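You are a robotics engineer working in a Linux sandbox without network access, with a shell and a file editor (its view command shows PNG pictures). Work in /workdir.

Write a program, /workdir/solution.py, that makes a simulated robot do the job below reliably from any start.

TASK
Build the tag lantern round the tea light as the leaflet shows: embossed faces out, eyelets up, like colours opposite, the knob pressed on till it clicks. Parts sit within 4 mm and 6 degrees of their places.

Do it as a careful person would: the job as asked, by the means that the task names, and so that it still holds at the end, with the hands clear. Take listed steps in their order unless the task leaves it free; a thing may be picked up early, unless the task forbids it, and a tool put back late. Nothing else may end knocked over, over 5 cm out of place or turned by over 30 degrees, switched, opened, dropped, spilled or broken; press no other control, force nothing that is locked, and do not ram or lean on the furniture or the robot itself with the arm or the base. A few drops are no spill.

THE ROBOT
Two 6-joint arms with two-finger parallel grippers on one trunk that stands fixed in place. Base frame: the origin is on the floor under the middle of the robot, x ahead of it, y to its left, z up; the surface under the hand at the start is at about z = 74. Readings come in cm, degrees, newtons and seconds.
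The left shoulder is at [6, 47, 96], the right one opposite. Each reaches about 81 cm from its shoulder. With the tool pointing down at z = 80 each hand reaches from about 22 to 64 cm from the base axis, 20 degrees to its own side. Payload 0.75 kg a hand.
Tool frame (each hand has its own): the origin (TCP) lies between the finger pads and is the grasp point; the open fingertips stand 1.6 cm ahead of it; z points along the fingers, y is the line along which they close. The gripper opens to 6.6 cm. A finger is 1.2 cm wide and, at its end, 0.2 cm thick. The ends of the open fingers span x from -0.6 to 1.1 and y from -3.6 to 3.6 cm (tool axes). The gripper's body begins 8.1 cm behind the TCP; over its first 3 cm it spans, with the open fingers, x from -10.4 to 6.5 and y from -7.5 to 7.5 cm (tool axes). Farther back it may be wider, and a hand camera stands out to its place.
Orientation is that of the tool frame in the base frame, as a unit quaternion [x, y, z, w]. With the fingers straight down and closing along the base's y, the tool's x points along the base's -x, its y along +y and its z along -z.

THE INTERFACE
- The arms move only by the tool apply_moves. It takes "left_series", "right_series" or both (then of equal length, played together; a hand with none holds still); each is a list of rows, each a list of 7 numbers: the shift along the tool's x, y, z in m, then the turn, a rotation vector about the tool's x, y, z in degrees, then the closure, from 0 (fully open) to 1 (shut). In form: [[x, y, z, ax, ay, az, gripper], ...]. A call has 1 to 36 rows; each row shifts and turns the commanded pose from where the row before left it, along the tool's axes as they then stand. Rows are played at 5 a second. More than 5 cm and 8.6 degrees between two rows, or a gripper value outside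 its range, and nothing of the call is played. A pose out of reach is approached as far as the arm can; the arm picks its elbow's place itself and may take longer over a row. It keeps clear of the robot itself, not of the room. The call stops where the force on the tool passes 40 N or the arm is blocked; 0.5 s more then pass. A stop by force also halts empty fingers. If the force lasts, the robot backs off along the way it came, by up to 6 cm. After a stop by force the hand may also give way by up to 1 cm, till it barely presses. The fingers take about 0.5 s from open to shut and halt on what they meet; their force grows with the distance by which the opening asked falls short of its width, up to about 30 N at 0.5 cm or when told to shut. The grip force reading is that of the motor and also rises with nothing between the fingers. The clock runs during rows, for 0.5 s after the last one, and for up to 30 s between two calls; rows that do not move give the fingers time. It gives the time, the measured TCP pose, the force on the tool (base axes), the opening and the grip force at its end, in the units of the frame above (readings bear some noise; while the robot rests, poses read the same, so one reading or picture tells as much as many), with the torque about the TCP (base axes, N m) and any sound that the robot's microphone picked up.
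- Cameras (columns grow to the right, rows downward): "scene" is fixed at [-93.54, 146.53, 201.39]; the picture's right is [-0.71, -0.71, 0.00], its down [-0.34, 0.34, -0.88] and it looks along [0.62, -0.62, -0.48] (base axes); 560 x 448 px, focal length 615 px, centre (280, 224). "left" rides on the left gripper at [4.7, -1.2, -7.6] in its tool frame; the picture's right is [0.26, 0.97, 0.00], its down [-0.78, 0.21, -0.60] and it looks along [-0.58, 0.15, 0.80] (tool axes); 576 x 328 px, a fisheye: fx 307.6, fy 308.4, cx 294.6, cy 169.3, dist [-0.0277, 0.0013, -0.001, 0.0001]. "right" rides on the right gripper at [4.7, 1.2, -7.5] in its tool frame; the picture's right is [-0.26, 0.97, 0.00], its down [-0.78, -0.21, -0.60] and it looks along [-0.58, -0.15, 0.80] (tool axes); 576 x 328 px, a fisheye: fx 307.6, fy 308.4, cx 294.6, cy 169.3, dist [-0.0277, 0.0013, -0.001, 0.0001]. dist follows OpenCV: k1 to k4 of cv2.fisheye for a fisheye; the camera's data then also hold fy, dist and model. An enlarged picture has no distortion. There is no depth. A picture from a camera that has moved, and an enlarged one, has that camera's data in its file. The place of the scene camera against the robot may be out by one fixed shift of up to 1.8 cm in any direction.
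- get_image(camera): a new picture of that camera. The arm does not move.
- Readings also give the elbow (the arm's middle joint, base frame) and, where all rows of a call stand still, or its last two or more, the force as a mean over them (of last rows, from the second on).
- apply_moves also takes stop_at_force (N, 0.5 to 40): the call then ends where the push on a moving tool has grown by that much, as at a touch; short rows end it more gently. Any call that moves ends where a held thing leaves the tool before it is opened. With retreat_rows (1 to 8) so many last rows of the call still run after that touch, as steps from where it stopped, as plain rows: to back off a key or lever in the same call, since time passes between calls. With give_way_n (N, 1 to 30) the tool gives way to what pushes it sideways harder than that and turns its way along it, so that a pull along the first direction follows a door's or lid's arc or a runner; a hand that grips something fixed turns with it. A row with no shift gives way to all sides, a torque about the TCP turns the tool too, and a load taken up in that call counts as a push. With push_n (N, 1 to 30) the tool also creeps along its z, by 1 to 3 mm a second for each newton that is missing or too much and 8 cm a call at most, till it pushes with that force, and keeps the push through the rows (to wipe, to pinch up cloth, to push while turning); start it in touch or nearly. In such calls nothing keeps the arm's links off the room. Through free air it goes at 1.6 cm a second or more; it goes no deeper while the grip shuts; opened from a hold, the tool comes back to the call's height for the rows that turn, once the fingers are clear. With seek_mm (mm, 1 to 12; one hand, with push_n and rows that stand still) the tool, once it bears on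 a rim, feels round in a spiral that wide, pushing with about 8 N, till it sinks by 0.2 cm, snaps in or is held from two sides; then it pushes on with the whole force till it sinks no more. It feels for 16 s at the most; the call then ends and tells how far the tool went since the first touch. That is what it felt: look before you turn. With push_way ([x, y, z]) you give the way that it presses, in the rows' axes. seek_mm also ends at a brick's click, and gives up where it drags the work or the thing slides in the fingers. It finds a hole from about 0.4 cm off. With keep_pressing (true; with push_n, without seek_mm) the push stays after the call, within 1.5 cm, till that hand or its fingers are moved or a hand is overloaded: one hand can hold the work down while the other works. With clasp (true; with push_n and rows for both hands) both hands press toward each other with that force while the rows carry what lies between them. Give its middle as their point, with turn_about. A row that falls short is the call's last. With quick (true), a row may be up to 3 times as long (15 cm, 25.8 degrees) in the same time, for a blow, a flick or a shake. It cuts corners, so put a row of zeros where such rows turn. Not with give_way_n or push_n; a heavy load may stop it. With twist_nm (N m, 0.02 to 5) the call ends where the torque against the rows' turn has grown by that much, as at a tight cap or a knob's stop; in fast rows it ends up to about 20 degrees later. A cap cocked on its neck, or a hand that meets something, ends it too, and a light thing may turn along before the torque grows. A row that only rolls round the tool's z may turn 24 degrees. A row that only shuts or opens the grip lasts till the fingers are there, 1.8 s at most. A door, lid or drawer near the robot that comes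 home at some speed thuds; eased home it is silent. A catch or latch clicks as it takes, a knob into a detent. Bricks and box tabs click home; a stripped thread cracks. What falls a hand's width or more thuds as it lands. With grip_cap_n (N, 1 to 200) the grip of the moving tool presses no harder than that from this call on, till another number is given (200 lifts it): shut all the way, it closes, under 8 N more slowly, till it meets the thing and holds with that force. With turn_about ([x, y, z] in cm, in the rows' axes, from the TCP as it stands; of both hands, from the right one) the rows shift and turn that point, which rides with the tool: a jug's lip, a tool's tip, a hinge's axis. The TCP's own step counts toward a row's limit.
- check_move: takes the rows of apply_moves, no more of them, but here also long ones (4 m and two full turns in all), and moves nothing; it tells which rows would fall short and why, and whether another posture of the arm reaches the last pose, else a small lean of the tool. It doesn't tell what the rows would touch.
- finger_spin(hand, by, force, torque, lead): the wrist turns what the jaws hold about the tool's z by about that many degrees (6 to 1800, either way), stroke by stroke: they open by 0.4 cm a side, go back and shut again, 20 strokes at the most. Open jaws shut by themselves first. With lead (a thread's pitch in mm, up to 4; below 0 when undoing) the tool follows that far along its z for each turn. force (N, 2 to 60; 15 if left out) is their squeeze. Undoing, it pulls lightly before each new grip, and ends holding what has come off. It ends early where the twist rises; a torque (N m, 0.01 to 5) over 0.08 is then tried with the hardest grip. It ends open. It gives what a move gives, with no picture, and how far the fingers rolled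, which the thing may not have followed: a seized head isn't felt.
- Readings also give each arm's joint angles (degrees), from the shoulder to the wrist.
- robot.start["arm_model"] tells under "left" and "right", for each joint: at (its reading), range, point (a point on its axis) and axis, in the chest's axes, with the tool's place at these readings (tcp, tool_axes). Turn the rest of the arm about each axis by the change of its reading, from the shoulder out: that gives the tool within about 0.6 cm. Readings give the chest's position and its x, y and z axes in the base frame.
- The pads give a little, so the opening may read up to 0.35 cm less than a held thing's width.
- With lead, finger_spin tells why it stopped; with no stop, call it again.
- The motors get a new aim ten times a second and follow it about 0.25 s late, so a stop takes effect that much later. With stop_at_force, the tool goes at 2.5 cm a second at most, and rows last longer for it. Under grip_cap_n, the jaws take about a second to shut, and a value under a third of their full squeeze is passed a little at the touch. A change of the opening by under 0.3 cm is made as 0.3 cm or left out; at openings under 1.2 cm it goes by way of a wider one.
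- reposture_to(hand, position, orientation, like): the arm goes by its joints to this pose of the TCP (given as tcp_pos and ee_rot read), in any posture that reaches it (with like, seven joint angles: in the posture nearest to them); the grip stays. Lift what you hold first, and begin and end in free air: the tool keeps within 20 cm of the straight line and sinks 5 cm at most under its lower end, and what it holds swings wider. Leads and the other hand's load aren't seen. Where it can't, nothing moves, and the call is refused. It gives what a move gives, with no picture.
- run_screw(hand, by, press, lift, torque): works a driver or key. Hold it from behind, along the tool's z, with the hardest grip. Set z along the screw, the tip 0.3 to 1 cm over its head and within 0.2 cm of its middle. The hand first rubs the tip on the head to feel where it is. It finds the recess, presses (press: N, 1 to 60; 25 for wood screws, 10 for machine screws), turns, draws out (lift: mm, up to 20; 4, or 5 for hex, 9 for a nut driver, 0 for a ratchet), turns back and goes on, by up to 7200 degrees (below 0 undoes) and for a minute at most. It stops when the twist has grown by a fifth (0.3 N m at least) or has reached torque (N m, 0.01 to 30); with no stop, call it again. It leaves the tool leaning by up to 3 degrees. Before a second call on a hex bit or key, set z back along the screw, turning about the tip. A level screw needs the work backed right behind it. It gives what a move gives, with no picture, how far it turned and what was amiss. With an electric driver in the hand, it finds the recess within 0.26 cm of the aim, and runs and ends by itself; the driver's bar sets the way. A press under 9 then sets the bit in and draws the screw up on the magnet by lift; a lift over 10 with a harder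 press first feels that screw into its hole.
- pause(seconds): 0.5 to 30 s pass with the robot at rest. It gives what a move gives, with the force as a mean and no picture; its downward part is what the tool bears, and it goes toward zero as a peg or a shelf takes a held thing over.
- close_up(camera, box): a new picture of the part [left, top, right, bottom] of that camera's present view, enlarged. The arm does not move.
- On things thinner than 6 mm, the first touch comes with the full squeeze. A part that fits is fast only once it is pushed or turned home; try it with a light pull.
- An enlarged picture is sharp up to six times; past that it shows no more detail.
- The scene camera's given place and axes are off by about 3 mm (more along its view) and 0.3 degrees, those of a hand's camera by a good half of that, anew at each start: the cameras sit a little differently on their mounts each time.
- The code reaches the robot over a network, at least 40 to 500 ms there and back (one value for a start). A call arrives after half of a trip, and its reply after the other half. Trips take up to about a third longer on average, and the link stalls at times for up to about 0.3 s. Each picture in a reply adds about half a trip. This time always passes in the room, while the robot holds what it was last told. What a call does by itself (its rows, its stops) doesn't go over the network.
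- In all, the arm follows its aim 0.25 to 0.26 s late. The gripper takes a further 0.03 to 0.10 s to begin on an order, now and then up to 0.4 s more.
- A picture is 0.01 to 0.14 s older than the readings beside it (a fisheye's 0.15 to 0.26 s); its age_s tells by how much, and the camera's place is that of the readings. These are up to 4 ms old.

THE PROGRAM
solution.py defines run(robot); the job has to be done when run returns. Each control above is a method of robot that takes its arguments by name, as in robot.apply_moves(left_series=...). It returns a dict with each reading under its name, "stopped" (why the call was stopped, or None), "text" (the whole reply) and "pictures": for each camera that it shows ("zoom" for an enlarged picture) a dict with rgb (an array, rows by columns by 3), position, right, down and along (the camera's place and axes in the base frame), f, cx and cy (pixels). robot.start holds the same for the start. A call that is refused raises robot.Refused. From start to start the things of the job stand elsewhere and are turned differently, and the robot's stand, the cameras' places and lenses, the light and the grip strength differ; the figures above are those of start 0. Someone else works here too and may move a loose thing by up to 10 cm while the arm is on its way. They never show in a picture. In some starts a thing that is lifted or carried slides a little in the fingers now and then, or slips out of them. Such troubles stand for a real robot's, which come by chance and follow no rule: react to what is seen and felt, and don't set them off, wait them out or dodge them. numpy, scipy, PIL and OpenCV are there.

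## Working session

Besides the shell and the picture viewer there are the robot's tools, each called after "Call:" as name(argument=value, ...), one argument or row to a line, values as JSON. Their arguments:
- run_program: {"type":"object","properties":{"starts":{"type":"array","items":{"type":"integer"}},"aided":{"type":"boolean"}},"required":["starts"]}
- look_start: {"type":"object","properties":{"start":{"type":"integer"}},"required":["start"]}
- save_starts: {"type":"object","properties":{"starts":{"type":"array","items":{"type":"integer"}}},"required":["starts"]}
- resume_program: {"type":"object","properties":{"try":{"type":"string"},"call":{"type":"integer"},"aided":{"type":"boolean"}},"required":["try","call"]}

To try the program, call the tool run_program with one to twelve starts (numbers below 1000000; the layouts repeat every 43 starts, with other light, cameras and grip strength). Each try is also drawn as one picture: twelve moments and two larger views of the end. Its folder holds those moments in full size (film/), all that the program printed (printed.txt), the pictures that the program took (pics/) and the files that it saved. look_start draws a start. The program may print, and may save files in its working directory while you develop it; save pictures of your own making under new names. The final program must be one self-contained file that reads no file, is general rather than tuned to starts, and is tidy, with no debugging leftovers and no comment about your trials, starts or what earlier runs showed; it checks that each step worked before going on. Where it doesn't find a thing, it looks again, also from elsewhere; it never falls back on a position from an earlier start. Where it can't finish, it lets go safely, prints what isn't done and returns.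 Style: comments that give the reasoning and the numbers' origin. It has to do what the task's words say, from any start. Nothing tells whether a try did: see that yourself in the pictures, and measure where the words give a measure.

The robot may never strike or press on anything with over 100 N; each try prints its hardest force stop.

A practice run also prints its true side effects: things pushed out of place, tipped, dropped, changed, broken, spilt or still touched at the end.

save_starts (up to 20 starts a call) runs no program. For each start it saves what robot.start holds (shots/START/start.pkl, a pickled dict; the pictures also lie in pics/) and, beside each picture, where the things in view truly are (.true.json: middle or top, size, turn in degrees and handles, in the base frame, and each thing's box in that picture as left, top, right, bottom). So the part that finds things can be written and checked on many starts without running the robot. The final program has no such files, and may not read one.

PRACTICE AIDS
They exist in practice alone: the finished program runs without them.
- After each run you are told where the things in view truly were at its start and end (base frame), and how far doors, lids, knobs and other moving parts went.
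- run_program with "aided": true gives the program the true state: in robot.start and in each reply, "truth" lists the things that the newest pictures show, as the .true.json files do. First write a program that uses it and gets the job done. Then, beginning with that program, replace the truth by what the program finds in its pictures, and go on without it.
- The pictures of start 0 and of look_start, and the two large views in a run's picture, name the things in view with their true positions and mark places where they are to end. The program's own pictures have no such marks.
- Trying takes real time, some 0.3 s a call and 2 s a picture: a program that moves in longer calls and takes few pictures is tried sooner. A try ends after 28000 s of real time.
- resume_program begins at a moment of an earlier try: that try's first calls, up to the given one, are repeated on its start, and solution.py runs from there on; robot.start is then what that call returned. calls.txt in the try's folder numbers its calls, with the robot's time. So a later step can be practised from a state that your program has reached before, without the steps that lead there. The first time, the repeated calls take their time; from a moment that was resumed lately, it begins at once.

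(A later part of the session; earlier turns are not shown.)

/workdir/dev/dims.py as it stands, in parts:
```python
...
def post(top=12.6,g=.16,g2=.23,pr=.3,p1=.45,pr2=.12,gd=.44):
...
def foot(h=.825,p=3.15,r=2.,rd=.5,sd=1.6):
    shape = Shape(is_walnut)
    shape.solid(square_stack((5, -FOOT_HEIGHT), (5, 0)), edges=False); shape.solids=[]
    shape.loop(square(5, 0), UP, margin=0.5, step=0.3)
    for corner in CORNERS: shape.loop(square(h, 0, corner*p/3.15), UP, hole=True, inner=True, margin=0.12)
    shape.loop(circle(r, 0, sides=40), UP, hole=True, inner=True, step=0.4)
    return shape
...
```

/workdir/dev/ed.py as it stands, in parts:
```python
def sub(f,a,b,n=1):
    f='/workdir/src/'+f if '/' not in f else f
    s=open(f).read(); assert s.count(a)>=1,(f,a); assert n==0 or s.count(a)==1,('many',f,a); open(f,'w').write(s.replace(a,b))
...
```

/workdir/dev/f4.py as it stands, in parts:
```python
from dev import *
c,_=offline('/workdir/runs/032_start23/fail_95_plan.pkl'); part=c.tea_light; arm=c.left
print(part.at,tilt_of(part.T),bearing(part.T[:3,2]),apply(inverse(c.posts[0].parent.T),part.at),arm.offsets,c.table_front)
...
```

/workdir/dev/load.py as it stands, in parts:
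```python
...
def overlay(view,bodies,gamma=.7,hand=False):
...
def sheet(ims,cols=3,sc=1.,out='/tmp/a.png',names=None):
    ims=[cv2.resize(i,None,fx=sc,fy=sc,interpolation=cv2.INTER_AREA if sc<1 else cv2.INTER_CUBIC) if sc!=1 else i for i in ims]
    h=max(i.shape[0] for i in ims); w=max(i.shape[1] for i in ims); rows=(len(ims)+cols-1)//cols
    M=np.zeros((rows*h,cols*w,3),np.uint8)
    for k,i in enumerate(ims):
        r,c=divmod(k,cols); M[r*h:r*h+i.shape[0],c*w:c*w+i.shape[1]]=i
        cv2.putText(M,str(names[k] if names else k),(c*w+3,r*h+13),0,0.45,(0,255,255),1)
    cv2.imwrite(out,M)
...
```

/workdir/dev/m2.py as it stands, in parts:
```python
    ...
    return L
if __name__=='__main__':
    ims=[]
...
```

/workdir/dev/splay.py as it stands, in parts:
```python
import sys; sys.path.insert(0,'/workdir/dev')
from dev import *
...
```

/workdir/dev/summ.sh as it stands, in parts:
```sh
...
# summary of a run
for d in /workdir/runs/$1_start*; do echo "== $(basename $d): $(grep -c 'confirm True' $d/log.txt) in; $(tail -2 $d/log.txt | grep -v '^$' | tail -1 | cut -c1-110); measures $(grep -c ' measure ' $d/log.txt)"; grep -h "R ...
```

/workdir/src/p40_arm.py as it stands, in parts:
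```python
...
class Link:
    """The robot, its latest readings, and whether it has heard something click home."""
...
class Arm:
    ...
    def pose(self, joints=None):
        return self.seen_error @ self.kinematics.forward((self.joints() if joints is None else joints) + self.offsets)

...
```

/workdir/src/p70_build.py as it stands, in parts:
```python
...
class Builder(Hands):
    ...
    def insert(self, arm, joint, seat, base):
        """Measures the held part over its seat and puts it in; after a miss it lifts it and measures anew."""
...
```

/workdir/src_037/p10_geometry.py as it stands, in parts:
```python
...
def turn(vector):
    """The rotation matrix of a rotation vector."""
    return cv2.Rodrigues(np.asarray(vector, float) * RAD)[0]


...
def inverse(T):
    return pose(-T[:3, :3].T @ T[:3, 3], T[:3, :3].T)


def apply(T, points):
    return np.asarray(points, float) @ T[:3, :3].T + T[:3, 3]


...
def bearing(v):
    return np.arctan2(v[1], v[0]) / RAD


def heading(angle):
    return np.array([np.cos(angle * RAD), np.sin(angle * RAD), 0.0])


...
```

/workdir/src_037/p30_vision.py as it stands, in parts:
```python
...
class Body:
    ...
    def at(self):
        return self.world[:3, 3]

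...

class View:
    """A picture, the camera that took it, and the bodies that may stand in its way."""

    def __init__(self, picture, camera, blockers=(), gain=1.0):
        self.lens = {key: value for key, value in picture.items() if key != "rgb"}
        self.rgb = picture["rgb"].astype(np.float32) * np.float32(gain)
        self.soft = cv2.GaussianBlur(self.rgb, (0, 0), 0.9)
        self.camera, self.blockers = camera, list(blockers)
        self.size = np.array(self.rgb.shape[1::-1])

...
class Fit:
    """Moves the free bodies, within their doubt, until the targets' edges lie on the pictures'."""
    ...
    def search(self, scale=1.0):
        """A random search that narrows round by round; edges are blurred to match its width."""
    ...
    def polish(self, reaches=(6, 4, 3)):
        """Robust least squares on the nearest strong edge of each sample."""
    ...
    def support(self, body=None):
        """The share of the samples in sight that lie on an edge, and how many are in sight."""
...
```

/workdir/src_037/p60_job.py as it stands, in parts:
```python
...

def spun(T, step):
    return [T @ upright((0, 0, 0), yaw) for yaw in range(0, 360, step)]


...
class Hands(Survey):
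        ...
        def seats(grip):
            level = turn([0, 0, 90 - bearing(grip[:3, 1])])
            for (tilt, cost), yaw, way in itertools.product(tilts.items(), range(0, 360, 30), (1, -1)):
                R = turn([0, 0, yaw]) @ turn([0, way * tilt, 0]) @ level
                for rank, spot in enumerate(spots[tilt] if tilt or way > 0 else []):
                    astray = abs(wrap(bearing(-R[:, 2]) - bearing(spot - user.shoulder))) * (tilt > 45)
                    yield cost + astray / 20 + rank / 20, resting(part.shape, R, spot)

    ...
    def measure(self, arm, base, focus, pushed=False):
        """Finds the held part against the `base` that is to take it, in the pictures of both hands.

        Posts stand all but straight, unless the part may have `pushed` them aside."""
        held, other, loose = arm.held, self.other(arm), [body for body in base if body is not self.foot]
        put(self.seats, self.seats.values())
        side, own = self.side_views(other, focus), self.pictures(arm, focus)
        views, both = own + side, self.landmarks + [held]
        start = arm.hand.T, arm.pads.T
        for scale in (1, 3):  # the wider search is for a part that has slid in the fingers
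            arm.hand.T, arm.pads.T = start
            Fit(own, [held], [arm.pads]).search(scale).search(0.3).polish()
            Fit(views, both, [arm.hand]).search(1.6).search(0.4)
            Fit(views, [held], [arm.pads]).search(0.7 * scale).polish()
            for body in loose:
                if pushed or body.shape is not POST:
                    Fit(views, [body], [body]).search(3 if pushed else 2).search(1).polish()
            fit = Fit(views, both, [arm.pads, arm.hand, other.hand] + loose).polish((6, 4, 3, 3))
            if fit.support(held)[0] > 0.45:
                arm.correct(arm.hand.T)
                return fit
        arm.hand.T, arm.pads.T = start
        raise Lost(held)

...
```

```bash
cd /workdir/dev; python - <<'E'
from ed import *
sub('p30_vision.py','''class View:
''','''def best_of(body, starts, attempt):
    """Makes an attempt at fitting a body from each start; keeps the pose that it rates best, and tells that rating."""
    tries = []
    for start in starts:
        body.T = start
        tries.append((attempt(), body.T))
    rating, body.T = max(tries, key=lambda tried: tried[0])
    return rating


class View:
''')
sub('p60_job.py','''                if pushed or body.shape is not POST:
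                    Fit(views, [body], [body]).search(3 if pushed else 2).search(1).polish()
''','''                if pushed or body.shape is not POST:
                    starts = [self.seats[body], *splayed(self.seats[body], inverse(self.foot.world) @ held.world) * pushed]
                    best_of(body, starts, lambda: Fit(views, [body], [body]).search(2).search(1).polish().support()[0])
''')
sub('p60_job.py','''def spun(T, step):''','''def splayed(post, tag):
    """Poses of a post that leans away from a tag by all of its play, which is about 2.3 degrees."""
    away = bearing(post[:3, 3] - tag[:3, 3])
    return [pose(post[:3, 3], turn(2.3 * heading(away + 90 + aside)) @ post[:3, :3]) for aside in (-25, 0, 25)]


def spun(T, step):''')
E
cat > replay.py <<'E'
import sys; sys.path.insert(0,'/workdir/dev')
from load import *
import load,io
SHAPES={k:v for k,v in vars(load).items() if isinstance(v,Shape)}
def replay(path):
    b,replies,forced=pickle.load(open(path,'rb'))
    class R: start={}
    link=Link(R); it=iter(replies); link.call=lambda *a,**k: next(it)
    class U(pickle.Unpickler):
        def persistent_load(self,k): return link if k=='link' else SHAPES[k]
    link.readings,cell,extra=U(io.BytesIO(b)).load(); return cell,extra,forced,link.readings.get('truth')
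if __name__=='__main__':
  for f in sorted(glob.glob('/workdir/runs/'+sys.argv[1]+'/sp_*.pkl'))[int(sys.argv[2])::2]:
    c,(arm,base,focus,seat),forced,truth=replay(f); t=time.time()
    F=c.measure(arm,base,focus,True); tag=arm.held
    tops=np.array([apply(inverse(tag.world)@p.world,(POST_LENGTH-1)*UP)[:2] for p in base])
    n=f[:-4].split('_')[-1]; old=[l for l in open(f.rsplit('/',1)[0]+'/log.txt') if l.split()[:1]==[n] and 'grooves' in l][0]
    o=np.array(eval(old.split('grooves')[1].split('own')[0]))
    tp=[np.array(t_['centre']) for t_ in truth or [] if 'grooved' in t_['name']]; tt=[]
    for p in base:
        d=[(np.linalg.norm(x[:2]-p.at[:2]),x) for x in tp]
        if d and min(d,key=lambda z:z[0])[0]<2.5: tt.append(min(d,key=lambda z:z[0])[1])
    print(f[18:],'F' if forced else '-','old %.2f new %.2f'%(np.ptp(o[:,1]),np.ptp(tops[:,1])),'x',tops[:,0],'sup',np.array([F.support(p)[0] for p in base]),'true %.2f'%np.linalg.norm(tt[0]-tt[1]) if len(tt)==2 else '','%.0fs'%(time.time()-t),flush=True)
    sheet([overlay(v,F.targets) for v in F.views],4,out='/tmp/sp_'+f[18:].replace('/','_')[:-4]+'.jpg')
E
export OMP_NUM_THREADS=1 OPENBLAS_NUM_THREADS=1; python replay.py '039_*' 0 > /tmp/r0 2>&1 & python replay.py '039_*' 1 > /tmp/r1 2>&1; wait; sort /tmp/r0 /tmp/r1
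```

```text
start101/sp_355.pkl F old 6.94 new 6.94 x [-0.05  0.18] sup [0.87 0.93] true 6.71 3s
start101/sp_401.pkl - old 6.49 new 6.50 x [-0.02 -0.01] sup [0.87 0.89] true 6.38 2s
start101/sp_461.pkl F old 6.36 new 6.37 x [0.07 0.09] sup [0.89 0.91] true 6.26 2s
start101/sp_530.pkl - old 6.30 new 6.31 x [0.02 0.01] sup [0.9  0.93] true 6.28 2s
start101/sp_586.pkl F old 6.26 new 6.26 x [-0.02 -0.06] sup [0.94 0.84] true 6.28 2s
start101/sp_624.pkl - old 6.45 new 6.46 x [0.04 0.01] sup [0.91 0.83] true 6.38 2s
start101/sp_688.pkl F old 6.34 new 6.34 x [-0.01  0.06] sup [0.76 0.88] true 6.38 2s
start101/sp_747.pkl - old 6.51 new 6.52 x [0.01 0.01] sup [0.77 0.81] true 6.46 2s
start113/sp_504.pkl F old 6.35 new 6.38 x [-0.07 -0.03] sup [0.86 0.88] true 6.36 2s
start113/sp_547.pkl - old 6.45 new 6.46 x [-0.03 -0.03] sup [0.89 0.89] true 6.48 2s
start113/sp_599.pkl F old 6.37 new 6.37 x [-0.03  0.02] sup [0.9  0.91] true 6.36 2s
start113/sp_664.pkl - old 6.34 new 6.34 x [-0.05 -0.04] sup [0.92 0.92] true 6.36 1s
start113/sp_773.pkl F old 6.22 new 6.22 x [0.04 0.01] sup [0.82 0.96] true 6.28 2s
start113/sp_818.pkl - old 6.43 new 6.43 x [ 0.02 -0.03] sup [0.83 0.88] true 6.48 2s
start113/sp_877.pkl F old 6.70 new 6.69 x [ 0.05 -0.44] sup [0.68 0.84] true 6.62 2s
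start113/sp_919.pkl - old 6.50 new 6.51 x [-0.02  0.01] sup [0.77 0.88] true 6.38 3s
start140/sp_405.pkl F old 6.91 new 6.91 x [-0.04  0.17] sup [0.88 0.95] true 6.65 3s
start140/sp_444.pkl - old 6.25 new 6.25 x [-0.06 -0.03] sup [0.89 0.91] true 6.32 2s
start140/sp_522.pkl F old 6.27 new 6.28 x [0.06 0.04] sup [0.81 0.93] true 6.32 2s
start140/sp_566.pkl - old 6.30 new 6.30 x [ 0.   -0.01] sup [0.88 0.95] true 6.32 2s
start140/sp_617.pkl F old 6.32 new 6.33 x [0.04 0.01] sup [0.95 0.9 ] true 6.30 2s
start140/sp_650.pkl - old 6.28 new 6.29 x [ 0.03 -0.  ] sup [0.95 0.87] true 6.30 2s
start140/sp_706.pkl F old 6.26 new 6.30 x [0.08 0.05] sup [0.84 0.88] true 6.20 2s
start140/sp_768.pkl - old 6.30 new 6.31 x [-0.03 -0.03] sup [0.89 0.86] true 6.30 1s
start182/sp_318.pkl F old 6.35 new 6.36 x [-0.01  0.03] sup [0.88 0.88] true 6.32 2s
start182/sp_359.pkl - old 6.36 new 6.36 x [-0.06  0.04] sup [0.87 0.9 ] true 6.41 2s
start182/sp_441.pkl F old 6.48 new 6.48 x [ 0.04 -0.02] sup [0.77 0.91] true 6.40 1s
start182/sp_483.pkl - old 6.45 new 6.45 x [0.02 0.03] sup [0.93 0.89] true 6.49 2s
start182/sp_539.pkl F old 6.30 new 6.31 x [0.01 0.01] sup [0.88 0.85] true 6.30 2s
start182/sp_571.pkl - old 6.47 new 6.46 x [0.08 0.05] sup [0.93 0.81] true 6.51 2s
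start182/sp_633.pkl F old 6.50 new 6.50 x [-0.05 -0.04] sup [0.89 0.87] true 6.49 1s
start182/sp_665.pkl - old 6.32 new 6.31 x [0.08 0.07] sup [0.88 0.9 ] true 6.30 2s
start50/sp_573.pkl F old 6.42 new 6.91 x [ 0.17 -0.06] sup [0.9  0.86] true 6.61 2s
start50/sp_616.pkl - old 6.55 new 6.56 x [-0.06  0.04] sup [0.94 0.88] true 6.55 2s
start50/sp_669.pkl F old 6.25 new 6.25 x [0.07 0.03] sup [0.95 0.9 ] true 6.36 2s
start50/sp_705.pkl - old 6.36 new 6.36 x [0.   0.04] sup [0.95 0.9 ] true 6.33 2s
start50/sp_762.pkl F old 6.70 new 6.73 x [0.06 0.17] sup [0.87 0.9 ] true 6.63 2s
start50/sp_791.pkl - old 6.48 new 6.50 x [-0.03 -0.04] sup [0.96 0.93] true 6.45 2s
start50/sp_879.pkl F old 6.28 new 6.28 x [-0.01  0.07] sup [0.83 0.92] true 6.26 2s
start50/sp_925.pkl - old 6.37 new 6.37 x [-0.02 -0.03] sup [0.86 0.92] true 6.38 2s
start53/sp_374.pkl F old 6.25 new 6.26 x [-0.08 -0.06] sup [0.84 0.92] true 6.32 1s
start53/sp_416.pkl - old 6.27 new 6.27 x [0.02 0.03] sup [0.9  0.95] true 6.30 2s
start53/sp_475.pkl F old 6.27 new 6.27 x [0.07 0.04] sup [0.91 0.9 ] true 6.30 2s
start53/sp_522.pkl - old 6.39 new 6.40 x [-0.03  0.04] sup [0.87 0.89] true 6.40 1s
start53/sp_587.pkl F old 6.28 new 6.29 x [-0.02  0.02] sup [0.91 0.83] true 6.22 2s
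start53/sp_623.pkl - old 6.34 new 6.35 x [0.03 0.01] sup [0.94 0.85] true 6.41 2s
start53/sp_676.pkl F old 6.31 new 6.31 x [-0.03 -0.04] sup [0.84 0.84] true 6.32 1s
start53/sp_716.pkl - old 6.28 new 6.28 x [0.05 0.07] sup [0.92 0.85] true 6.32 1s
start69/sp_342.pkl F old 6.20 new 6.34 x [-0.06 -0.08] sup [0.9  0.76] true 6.38 2s
start69/sp_377.pkl - old 6.30 new 6.30 x [-0.02 -0.03] sup [0.88 0.94] true 6.38 2s
start69/sp_441.pkl F old 6.90 new 6.91 x [0.13 0.03] sup [0.85 0.95] true 6.59 1s
start69/sp_482.pkl - old 6.34 new 6.33 x [ 0.04 -0.  ] sup [0.89 0.92] true 6.26 1s
start69/sp_544.pkl F old 6.44 new 6.44 x [0.07 0.07] sup [0.76 0.88] true 6.36 1s
start69/sp_578.pkl - old 6.29 new 6.31 x [0.08 0.07] sup [0.77 0.87] true 6.36 1s
start69/sp_636.pkl F old 6.29 new 6.29 x [ 0.05 -0.02] sup [0.89 0.86] true 6.36 2s
start69/sp_693.pkl - old 6.28 new 6.29 x [0.08 0.05] sup [0.92 0.86] true 6.26 2s
start93/sp_377.pkl F old 6.34 new 6.34 x [-0.09 -0.02] sup [0.9  0.85] true 6.32 2s
start93/sp_408.pkl - old 6.44 new 6.44 x [0.02 0.09] sup [0.88 0.86] true 6.41 2s
start93/sp_468.pkl F old 6.28 new 6.29 x [ 0.01 -0.01] sup [0.95 0.9 ] true 6.22 2s
start93/sp_498.pkl - old 6.27 new 6.27 x [0.07 0.06] sup [0.93 0.89] true 6.20 2s
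start93/sp_557.pkl F old 6.51 new 6.77 x [ 0.07 -0.07] sup [0.92 0.91] true 6.71 3s
start93/sp_596.pkl - old 6.47 new 6.49 x [ 0.01 -0.03] sup [0.9  0.93] true 6.40 2s
start93/sp_663.pkl F old 6.33 new 6.36 x [-0.    0.07] sup [0.77 0.81] true 6.30 2s
start93/sp_693.pkl - old 6.46 new 6.46 x [-0.02 -0.  ] sup [0.73 0.83] true 6.38 1s
```

```bash
cd /workdir && wc -l src/*.py && cat dev/full.py && cat dev/make.sh && cat dev/summ.sh && ls
```

```text
    10 src/p00_head.py
   122 src/p10_geometry.py
    75 src/p15_colours.py
   247 src/p20_shapes.py
   273 src/p30_vision.py
   322 src/p40_arm.py
   182 src/p50_cell.py
   285 src/p55_survey.py
   397 src/p60_job.py
   440 src/p70_build.py
    10 src/p80_run.py
  2363 total
import sys; sys.path.insert(0,'/workdir/dev')
from dev import *
def run(robot):
    try:
        c=Builder(robot); c.build(); c.clear_hands(); log('ALL DONE')
    except Exception: log(traceback.format_exc())
#!/bin/bash
cat /workdir/src/p*.py > /workdir/solution.py; cd /workdir; python -m py_compile solution.py && wc -l solution.py; rm -rf __pycache__
#!/bin/bash
# summary of a run
for d in /workdir/runs/$1_start*; do echo "== $(basename $d): $(grep -c 'confirm True' $d/log.txt) in; $(tail -2 $d/log.txt | grep -v '^$' | tail -1 | cut -c1-110); measures $(grep -c ' measure ' $d/log.txt)"; grep -h "RECOVER\|confirm False\|plan NONE" $d/log.txt | cut -c1-${2:-130} | head -${3:-6}; grep -h -o "^[0-9]* .*heard: [a-z]*" $d/moves.txt | awk '{printf "%s:%s ",$1,$NF}'; echo; done
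dev
j.png
log.txt
mont.py
pics
runs
shots
solution.py
src
src_026
src_031
src_033
src_035
src_037
start0
```

```bash
cd /workdir && cat src/p00_head.py src/p10_geometry.py src/p15_colours.py src/p20_shapes.py
```

```text
"""Builds the tag lantern round the tea light, in the leaflet's order: foot, tea light, four posts,
two pink tags, two teal tags, frame, roof, knob.

The fits are tight (0.6 mm for a tag) and the arms are soft, with readings that are some millimetres
and degrees off. So nothing rests on a reading alone: edge models of the parts are laid on enlarged
pictures, one hand carries a part while the other watches it, and only the last millimetres are gone
blind. The left hand sets tea light, posts and frame; the right hand sets tags, roof and knob.

Sizes of parts, boards and hands are measured from pictures, unless the robot's data give them.
"""
import collections
import contextlib
import functools
import itertools

import cv2
import numpy as np
from scipy.optimize import least_squares
from scipy.spatial import ConvexHull
from scipy.spatial.transform import Rotation

# ======================================================================================
# Geometry. Lengths are in cm and angles in degrees; a pose is a 4 x 4 matrix.
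# ======================================================================================

UP = np.array([0.0, 0.0, 1.0])
DOWN = np.diag([-1.0, 1.0, -1.0])  # the tool's axes with the fingers straight down
RAD = np.pi / 180


def turn(vector):
    """The rotation matrix of a rotation vector."""
    return cv2.Rodrigues(np.asarray(vector, float) * RAD)[0]


def turn_of(R):
    return Rotation.from_matrix(R[:3, :3]).as_rotvec() / RAD


def pose(at=(0, 0, 0), R=None):
    T = np.eye(4)
    T[:3, 3] = at
    if R is not None:
        T[:3, :3] = R
    return T


def rigid(at, axes):
    """A pose from axes that rounding has left not quite square."""
    return pose(at, Rotation.from_matrix(np.transpose(axes)).as_matrix())


def upright(at, yaw=0.0):
    return pose(at, turn([0, 0, yaw]))


def inverse(T):
    return pose(-T[:3, :3].T @ T[:3, 3], T[:3, :3].T)


def apply(T, points):
    return np.asarray(points, float) @ T[:3, :3].T + T[:3, 3]


def shifted(T, by):
    """T moved along the base's axes."""
    return pose(T[:3, 3] + by, T[:3, :3])


def twist(six):
    return pose(six[:3], turn(six[3:]))


def difference(A, B):
    """Shift and turn that lead from pose B to pose A, in the base's axes."""
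    return np.r_[A[:3, 3] - B[:3, 3], turn_of(A[:3, :3] @ B[:3, :3].T)]


def between(A, B, part):
    """The pose that lies that part of the way from A to B."""
    way = part * difference(B, A)
    return pose(A[:3, 3] + way[:3], turn(way[3:]) @ A[:3, :3])


def unit(v):
    return v / np.maximum(np.linalg.norm(v, axis=-1, keepdims=True), 1e-12)


def yaw_of(T):
    return np.arctan2(T[1, 0], T[0, 0]) / RAD


def tilt_of(T):
    return np.arccos(np.clip(T[2, 2], -1, 1)) / RAD


def bearing(v):
    return np.arctan2(v[1], v[0]) / RAD


def heading(angle):
    return np.array([np.cos(angle * RAD), np.sin(angle * RAD), 0.0])


def wrap(angle, period=360.0):
    return (angle + period / 2) % period - period / 2


def tool(at, toward=0.0, lean=0.0, roll=0.0):
    """A tool pose: the fingers point down, leaning `toward` a compass direction."""
    return pose(at, turn([0, 0, toward]) @ turn([0, -lean, 0]) @ DOWN @ turn([0, 0, roll]))


def box_corners(x, y, z):
    return np.array(list(itertools.product(x, y, z)), float)


def square_stack(*levels):
    """Corners of squares about the z axis, given as (half width, z)."""
    return np.vstack([box_corners((-h, h), (-h, h), (z,)) for h, z in levels])


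def round_stack(*levels, sides=32):
    """Points on circles about the z axis, given as (radius, z)."""
    a = np.arange(sides) * 2 * np.pi / sides
    return np.vstack([np.c_[r * np.cos(a), r * np.sin(a), np.full(sides, z)] for r, z in levels])


def hull_planes(points):
    """The planes (normal, offset) of a convex hull; inside is where all are negative."""
    planes = ConvexHull(points).equations
    return planes[np.unique(np.round(planes, 4) + 0.0, axis=0, return_index=True)[1]]


# ======================================================================================
# Colours. Each test takes pixels (R, G, B) and tells from 0 to 1 how well they fit.
# ======================================================================================

def ramp(value, none, full):
    return np.clip((value - none) / (full - none), 0, 1)


def white_balance(rgb, gain):
    """The gains that bring the lit table top to the colour for which these tests are made;
    in a picture with little of it, the gains so far."""
    pixels = rgb.reshape(-1, 3)[::7] + 1.0
    wood = pixels[(np.abs(pixels[:, 1:] / pixels[:, :1] - [0.78, 0.5]) < [0.13, 0.17]).all(1) & (pixels[:, 0] > 60)]
    if len(wood) < 0.15 * len(pixels):
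        return gain
    low, high = np.percentile(wood[:, 0], [50, 90])
    return np.array([187, 146, 96]) / np.median(wood[(wood[:, 0] >= low) & (wood[:, 0] <= high)], axis=0)


def is_black(rgb):
    return ramp(rgb.max(-1), 95, 60)


def is_walnut(rgb):
    return ramp(rgb[..., 0], 170, 140) * ramp(rgb[..., 0] - rgb[..., 2], -4, 4)


def is_pink(rgb):
    red = rgb[..., 0] + 8
    return ramp(rgb[..., 1] / red, 0.66, 0.54) * ramp((rgb[..., 2] - rgb[..., 1]) / red, -0.10, -0.02)


def is_teal(rgb):
    return ramp((rgb[..., 1] - rgb[..., 0]) / (rgb[..., 1] + 12), 0.04, 0.2)


def is_copper(rgb):
    red = rgb[..., 0] + 4
    return np.maximum(ramp(rgb[..., 1] / red, 0.64, 0.54) * ramp((rgb[..., 1] - rgb[..., 2]) / red, 0.02, 0.08),
                      0.7 * ramp(red, 215, 245))


def is_white(rgb):
    """In the shade, white takes on the table's brown."""
    return (0.35 + 0.65 * ramp(rgb[..., 2] / (rgb[..., 0] + 4), 0.55, 0.68)) * ramp(rgb[..., 1], 50, 80)


def is_card(rgb):
    red = rgb[..., 0] + 4
    return (ramp(rgb[..., 1] / red, 0.55, 0.65) * ramp(rgb[..., 1] / red, 0.98, 0.9)
            * ramp(rgb[..., 2] / red, 0.82, 0.72) * ramp(red, 45, 75))


# The tests above only tell an edge's inside from its outside. These must pick a part out of the whole table.

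def is_dark_wood(rgb):
    red = rgb[..., 0] + 2
    return ramp(red, 160, 135) * ramp(red, 30, 45) * ramp(np.abs(rgb[..., 1] / red - 0.77), 0.19, 0.12)


def is_red_copper(rgb):
    red = rgb[..., 0] + 2
    return ramp(rgb[..., 1] / red, 0.64, 0.56) * ramp((rgb[..., 1] - rgb[..., 2]) / red, 0.06, 0.12)


def is_cream(rgb):
    red = rgb[..., 0] + 2
    blue = rgb[..., 2] / red
    return np.maximum(ramp(blue, 0.68, 0.76) * ramp(blue, 0.96, 0.9) * ramp(red, 120, 160), ramp(rgb[..., 2], 210, 235))


def is_jet(rgb):
    return ramp(rgb.max(-1), 80, 52)


# ======================================================================================
# Shapes: what the parts and the hand look like, as edges to be found in pictures and
# convex solids that hide what lies behind them.
# ======================================================================================

class Shape:
    """Edge samples (point, direction, the normals of both faces) and convex solids."""

    def __init__(self, *colours):
        self.colours = colours  # tests for what lies inside an edge; most parts have just one
        self.samples = np.zeros((0, 16))
        self.solids = []
        self.corners = np.zeros((0, 3))
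        self.dots = np.zeros((0, 3))  # along the solids' edges, for measuring gaps

    def edge(self, a, b, n1, n2, smooth=False, inner=False, colour=0, sided=False, step=0.2, margin=0.08):
        """A smooth edge shows only as an outline; behind an inner one lies the part itself;
        a sided one is the rim of its first face, and shows only with that."""
        a, b = np.array(a, float), np.array(b, float)
        length = np.linalg.norm(b - a)
        margin = min(margin, length / 3)
        count = max(1, int(round((length - 2 * margin) / step)))
        at = margin + (np.arange(count) + 0.5) * (length - 2 * margin) / count
        rest = np.r_[(b - a) / length, unit(np.array(n1, float)), unit(np.array(n2, float)), smooth, inner, colour, sided]
        rows = np.c_[a + at[:, None] * rest[:3], np.tile(rest, (count, 1))]
        self.samples = np.vstack([self.samples, rows])

    def loop(self, corners, face, hole=False, **options):
        """The rim of a flat face, or of a hole in it; corners run anticlockwise about `face`."""
        for a, b in zip(corners, np.roll(corners, -1, axis=0)):
            self.edge(a, b, face, np.cross(b - a, face) * (-1 if hole else 1), **options)

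    def solid(self, points, edges=True, **options):
        hull, dots = ConvexHull(points), [self.dots]
        for i, neighbours in enumerate(hull.neighbors):
            for j in neighbours[neighbours > i]:
                n1, n2 = hull.equations[i, :3], hull.equations[j, :3]
                if n1 @ n2 < 0.9999:
                    a, b = points[np.intersect1d(hull.simplices[i], hull.simplices[j])]
                    dots.append(np.linspace(a, b, min(int(np.linalg.norm(b - a) / 0.7), 24) + 2))
                    if edges:
                        self.edge(a, b, n1, n2, **{"smooth": n1 @ n2 > 0.75, **options})
        dots = np.vstack(dots)
        self.dots = dots[np.unique(np.round(dots / 0.25), axis=0, return_index=True)[1]]
        self.solids.append(hull_planes(points))
        self.corners = np.vstack([self.corners, points])
        self.low, self.high = self.corners.min(0), self.corners.max(0)
        return self

    def distance(self, points, far=6.0):
        """How near the nearest of the points comes (never overstated; below 0 inside)."""
        points = points[((points > self.low - far) & (points < self.high + far)).all(1)]
        if not len(points):
            return far
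        return min(far, *((points @ planes[:, :3].T + planes[:, 3]).max(1).min() for planes in self.solids))

    def hides(self, eye, points):
        """Which of the points the solids hide from the eye (both in the shape's frame)."""
        hidden = np.zeros(len(points), bool)
        if not len(points) or (np.maximum(eye, points.max(0)) < self.low).any() or (
                np.minimum(eye, points.min(0)) > self.high).any():
            return hidden
        way = eye - points
        far = np.linalg.norm(way, axis=1)
        way = way / far[:, None]
        for planes in self.solids:
            if (planes[:, :3] @ eye + planes[:, 3]).max() < 0:
                continue  # the camera's own housing
            height = points @ planes[:, :3].T + planes[:, 3] + 0.015  # an edge must not hide itself
            rate = way @ planes[:, :3].T
            cross = -height / np.where(np.abs(rate) < 1e-9, 1e-9, rate)
            enter = np.where(rate < 0, cross, 0).max(1).clip(0)
            leave = np.where(rate >= 0, cross, np.inf).min(1)
            hidden |= enter < np.minimum(leave, far)
        return hidden


def gap_between(shape, T, other, U):
    """The gap between two shapes: where convex solids meet, an edge of one enters the other."""
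    across = inverse(U) @ T
    corners = apply(across, shape.corners)
    apart = np.maximum(corners.min(0) - other.high, other.low - corners.max(0)).max()
    if apart > 3:
        return apart
    near = other.distance(apply(across, shape.dots))
    return min(near, shape.distance(apply(inverse(across), other.dots)))


def square(half, z, centre=(0, 0)):
    return np.array([[centre[0] + half * x, centre[1] + half * y, z]
                     for x, y in ((1, -1), (1, 1), (-1, 1), (-1, -1))])


def circle(radius, z, centre=(0, 0), sides=24):
    return round_stack((radius, z), sides=sides) + [centre[0], centre[1], 0]


TABLE_Z = 74.0
BOARD_Z = TABLE_Z + 0.8
FOOT_HEIGHT = 2.2
PITCH = 3.15  # sockets, posts and the frame's holes lie this far from both centre lines
CORNERS = [np.array([x * PITCH, y * PITCH, 0.0]) for x, y in ((1, 1), (-1, 1), (-1, -1), (1, -1))]
SOCKET_DEPTH = 1.6
RECESS_DEPTH = 0.5
POST_LENGTH = 12.6
PIN_LENGTH = 0.8
TAG_WIDTH, TAG_HEIGHT = 5.4, 10.8
FRAME_HEIGHT = 1.0
SPIGOT_DEPTH = 1.0
CUPOLA_TOP = 3.6
FINGER_END = (-0.16, 0.8), (0, 0.28), 1.6  # its span along the tool's x, outward from the pad, and its z


def make_foot():
    """Origin: the middle of the top face."""
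    shape = Shape(is_walnut)
    shape.solid(square_stack((5, -FOOT_HEIGHT), (5, 0)), edges=False)
    shape.loop(square(5, 0), UP, margin=0.5, step=0.3)
    shape.loop(square(5, -FOOT_HEIGHT)[::-1], -UP, margin=0.5, step=0.6)
    for corner in CORNERS:
        shape.loop(square(0.825, 0, corner), UP, hole=True, inner=True, margin=0.12)
    shape.loop(circle(2.0, 0, sides=40), UP, hole=True, inner=True, step=0.4)
    return shape


def make_post():
    """Origin: the middle of the lower end. A groove 0.32 wide runs down each face."""
    shape = Shape(is_black)
    top = POST_LENGTH
    shape.solid(square_stack((0.8, 0), (0.8, top)), edges=False)
    shape.solid(round_stack((0.35, top), (0.35, top + 0.5), (0.15, top + PIN_LENGTH), sides=8), edges=False)
    for k in range(4):
        x, y, _ = turn([0, 0, 90 * k]).T
        shape.edge(0.8 * (x + y), 0.8 * (x + y) + (top - 0.15) * UP, x, y, step=0.3)
        for side in (y, -y):
            lip, mouth = 0.8 * x + 0.16 * side, 0.8 * x + 0.24 * side + top * UP
            shape.edge(lip, lip + (top - 0.3) * UP, x, -side, inner=True, step=0.7)
            shape.edge(lip, 0.8 * (x + side), x, -UP, step=0.08, margin=0.05)
            shape.edge(mouth, 0.8 * (x + side) + top * UP, x, UP, step=0.1, margin=0.04)
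            shape.edge(mouth, mouth - 0.35 * x, -side, UP, inner=True, step=0.1, margin=0.04)
    return shape


def make_tag(colour):
    """Origin: the middle of the lower edge; the embossed, coloured face looks along +x."""
    shape = Shape(colour, is_card)
    y, z = TAG_WIDTH / 2, TAG_HEIGHT
    face = np.array([[0.1, y, 0], [0.1, y, z - 0.73], [0.1, y - 0.73, z],
                     [0.1, 0.73 - y, z], [0.1, -y, z - 0.73], [0.1, -y, 0]])
    shape.solid(np.vstack([face, face * [-1, 1, 1]]), edges=False)
    x = np.array([1.0, 0, 0])
    for a, b in zip(face, np.roll(face, -1, axis=0)):
        # The coloured face counts wherever it shows; the bare back and rim only where they make the outline.
        rim = unit(np.cross(b - a, x))
        shape.edge(a, b, x, rim, sided=True, step=0.25)
        shape.edge(a, b, rim, x, smooth=True, colour=1, sided=True, step=0.25)
        shape.edge(a - 0.2 * x, b - 0.2 * x, rim, -x, smooth=True, colour=1, step=0.25)
    return shape


def make_tea_light():
    """Origin: the middle of the underside."""
    shape = Shape(is_white).solid(round_stack((1.9, 0), (1.9, 1.65), sides=40))
    return shape.solid(round_stack((0.3, 1.65), (0.42, 2.3), (0.05, 3.6), sides=8), edges=False)


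def make_frame():
    """Origin: the middle of the underside."""
    shape = Shape(is_walnut)
    for k in range(4):
        shape.solid(box_corners((2.2, 4.5), (-4.5, 4.5), (0, FRAME_HEIGHT)) @ turn([0, 0, 90 * k]), edges=False)
    for z, way in ((FRAME_HEIGHT, 1), (0, -1)):
        shape.loop(square(4.5, z)[::way], way * UP, step=0.3)
        shape.loop(square(2.2, z)[::way], way * UP, hole=True, inner=True, step=0.3)
    for corner in CORNERS:
        shape.loop(circle(0.4, FRAME_HEIGHT, corner, sides=12), UP, hole=True, inner=True)
    return shape


def make_roof():
    """Origin: the middle of the eaves' underside; below it the spigot, above the cupola and its pin."""
    shape = Shape(is_copper)
    shape.solid(square_stack((4.3, 0), (4.3, 0.2), (1.47, 1.97)), step=0.3)
    shape.solid(square_stack((1.49, 1.96), (1.49, CUPOLA_TOP - 0.2), (1.3, CUPOLA_TOP)), inner=True, step=0.15)
    shape.solid(round_stack((0.3, 0), (0.3, 0.6), (0.17, PIN_LENGTH), sides=12) + CUPOLA_TOP * UP, inner=True)
    return shape.solid(square_stack((2.1, -SPIGOT_DEPTH), (2.1, 0)), edges=False)


def make_knob():
    """Origin: the middle; the hole is in the flange, at the lower end."""
    shape = Shape(is_black).solid(round_stack((0.8, -1.1), (0.8, -0.9), (0.66, -0.7), sides=20), step=0.15)
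    shape.loop(circle(0.3, -1.1, sides=12)[::-1], -UP, hole=True, inner=True)
    ball = (0.66, -0.7), (1.0, -0.2), (1.0, 0.6), (0.65, 1.0), (0.02, 1.1)
    return shape.solid(round_stack(*ball, sides=20), smooth=True, step=0.15)


def finger_section(x, y, z, opening, side):
    return box_corners(x, (side * (opening / 2 + y[0]), side * (opening / 2 + y[1])), (z,))


def make_fingertips(opening):
    """The fingers' last 3 cm in the tool frame, whose outline the hand's own camera sees."""
    shape = Shape(is_black)
    for side in (1, -1):
        sections = FINGER_END, ((-1.24, 1.42), (0.29, 1.5), -1.4)
        shape.solid(np.vstack([finger_section(*section, opening, side) for section in sections]), smooth=True, step=0.08)
    shape.samples = shape.samples[shape.samples[:, 2] > -1.3]
    return shape


@functools.lru_cache(None)
def make_hand(opening, margin=0.0):
    """The hand in its tool frame: two wedge fingers, the rail, the motor and two cameras."""
    shape = Shape()
    m = margin
    sections = FINGER_END, ((-2.8, 2.8), (0.35, 2.2), -4.0), ((-2.8, 2.8), (0.45, 2.7), -5.5), ((-2.1, 2.1), (0.45, 2.7), -8.1)
    for side in (1, -1):
        shape.solid(np.vstack([finger_section(np.add(x, (-m, m)), np.add(y, (-m, m)), z + m * (z > 0), opening, side)
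                               for x, y, z in sections]), edges=False)
    for x, y, z in (((-2.2, 2.2), (-7.5, 7.5), (-10.8, -8.1)), ((-3.6, 3.6), (-4.5, 4.5), (-11.0, -10.2)),
                    ((-4.2, 2.2), (-3.0, 3.0), (-20.0, -10.2)), ((-13.5, -4.0), (-2.4, 2.4), (-15.0, -9.4)),
                    ((2.2, 6.5), (-2.4, 2.4), (-10.6, -8.1))):
        shape.solid(box_corners(*[(low - m, high + m) for low, high in (x, y, z)]), edges=False)
    return shape


def make_blocks(*boxes):
    """An obstacle made of boxes, each given by its ranges in x, y and z."""
    shape = Shape()
    for box in boxes:
        shape.solid(box_corners(*box), edges=False)
    return shape


# The boards' origins are the middles of their top faces, x pointing away from the robot.
SLAB = (-13, 13), (-13, 13), (TABLE_Z - BOARD_Z, 0)
POST_PLACES = [(8.5, y) for y in (-9, -3, 3, 9)]
TAG_PLACES = [(x, y) for x in (4, 10) for y in (-5.5, 5.5)]
POST_BOARD = make_blocks(SLAB, ((6.7, 10.3), (-10.9, 10.9), (0, 1.4)),
                         *[((-8.5, -0.5), (y - 0.5, y + 0.5), (0, 0.8)) for y in (2.3, 9.9)])
TAG_BOARD = make_blocks(SLAB, ((-9.5, -3.4), (1.4, 7.5), (0, 1.0)),
                        *[((x - 1, x + 1), (y - 3.2, y + 3.2), (0, 2.2)) for x, y in TAG_PLACES])
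FOREARM = make_blocks(((-3.2, 3.2), (-3.2, 3.2), (-3, 33)))
FOOT, POST, TEA_LIGHT, FRAME, ROOF = make_foot(), make_post(), make_tea_light(), make_frame(), make_roof()
PINK_TAG, TEAL_TAG, KNOB = make_tag(is_pink), make_tag(is_teal), make_knob()
```

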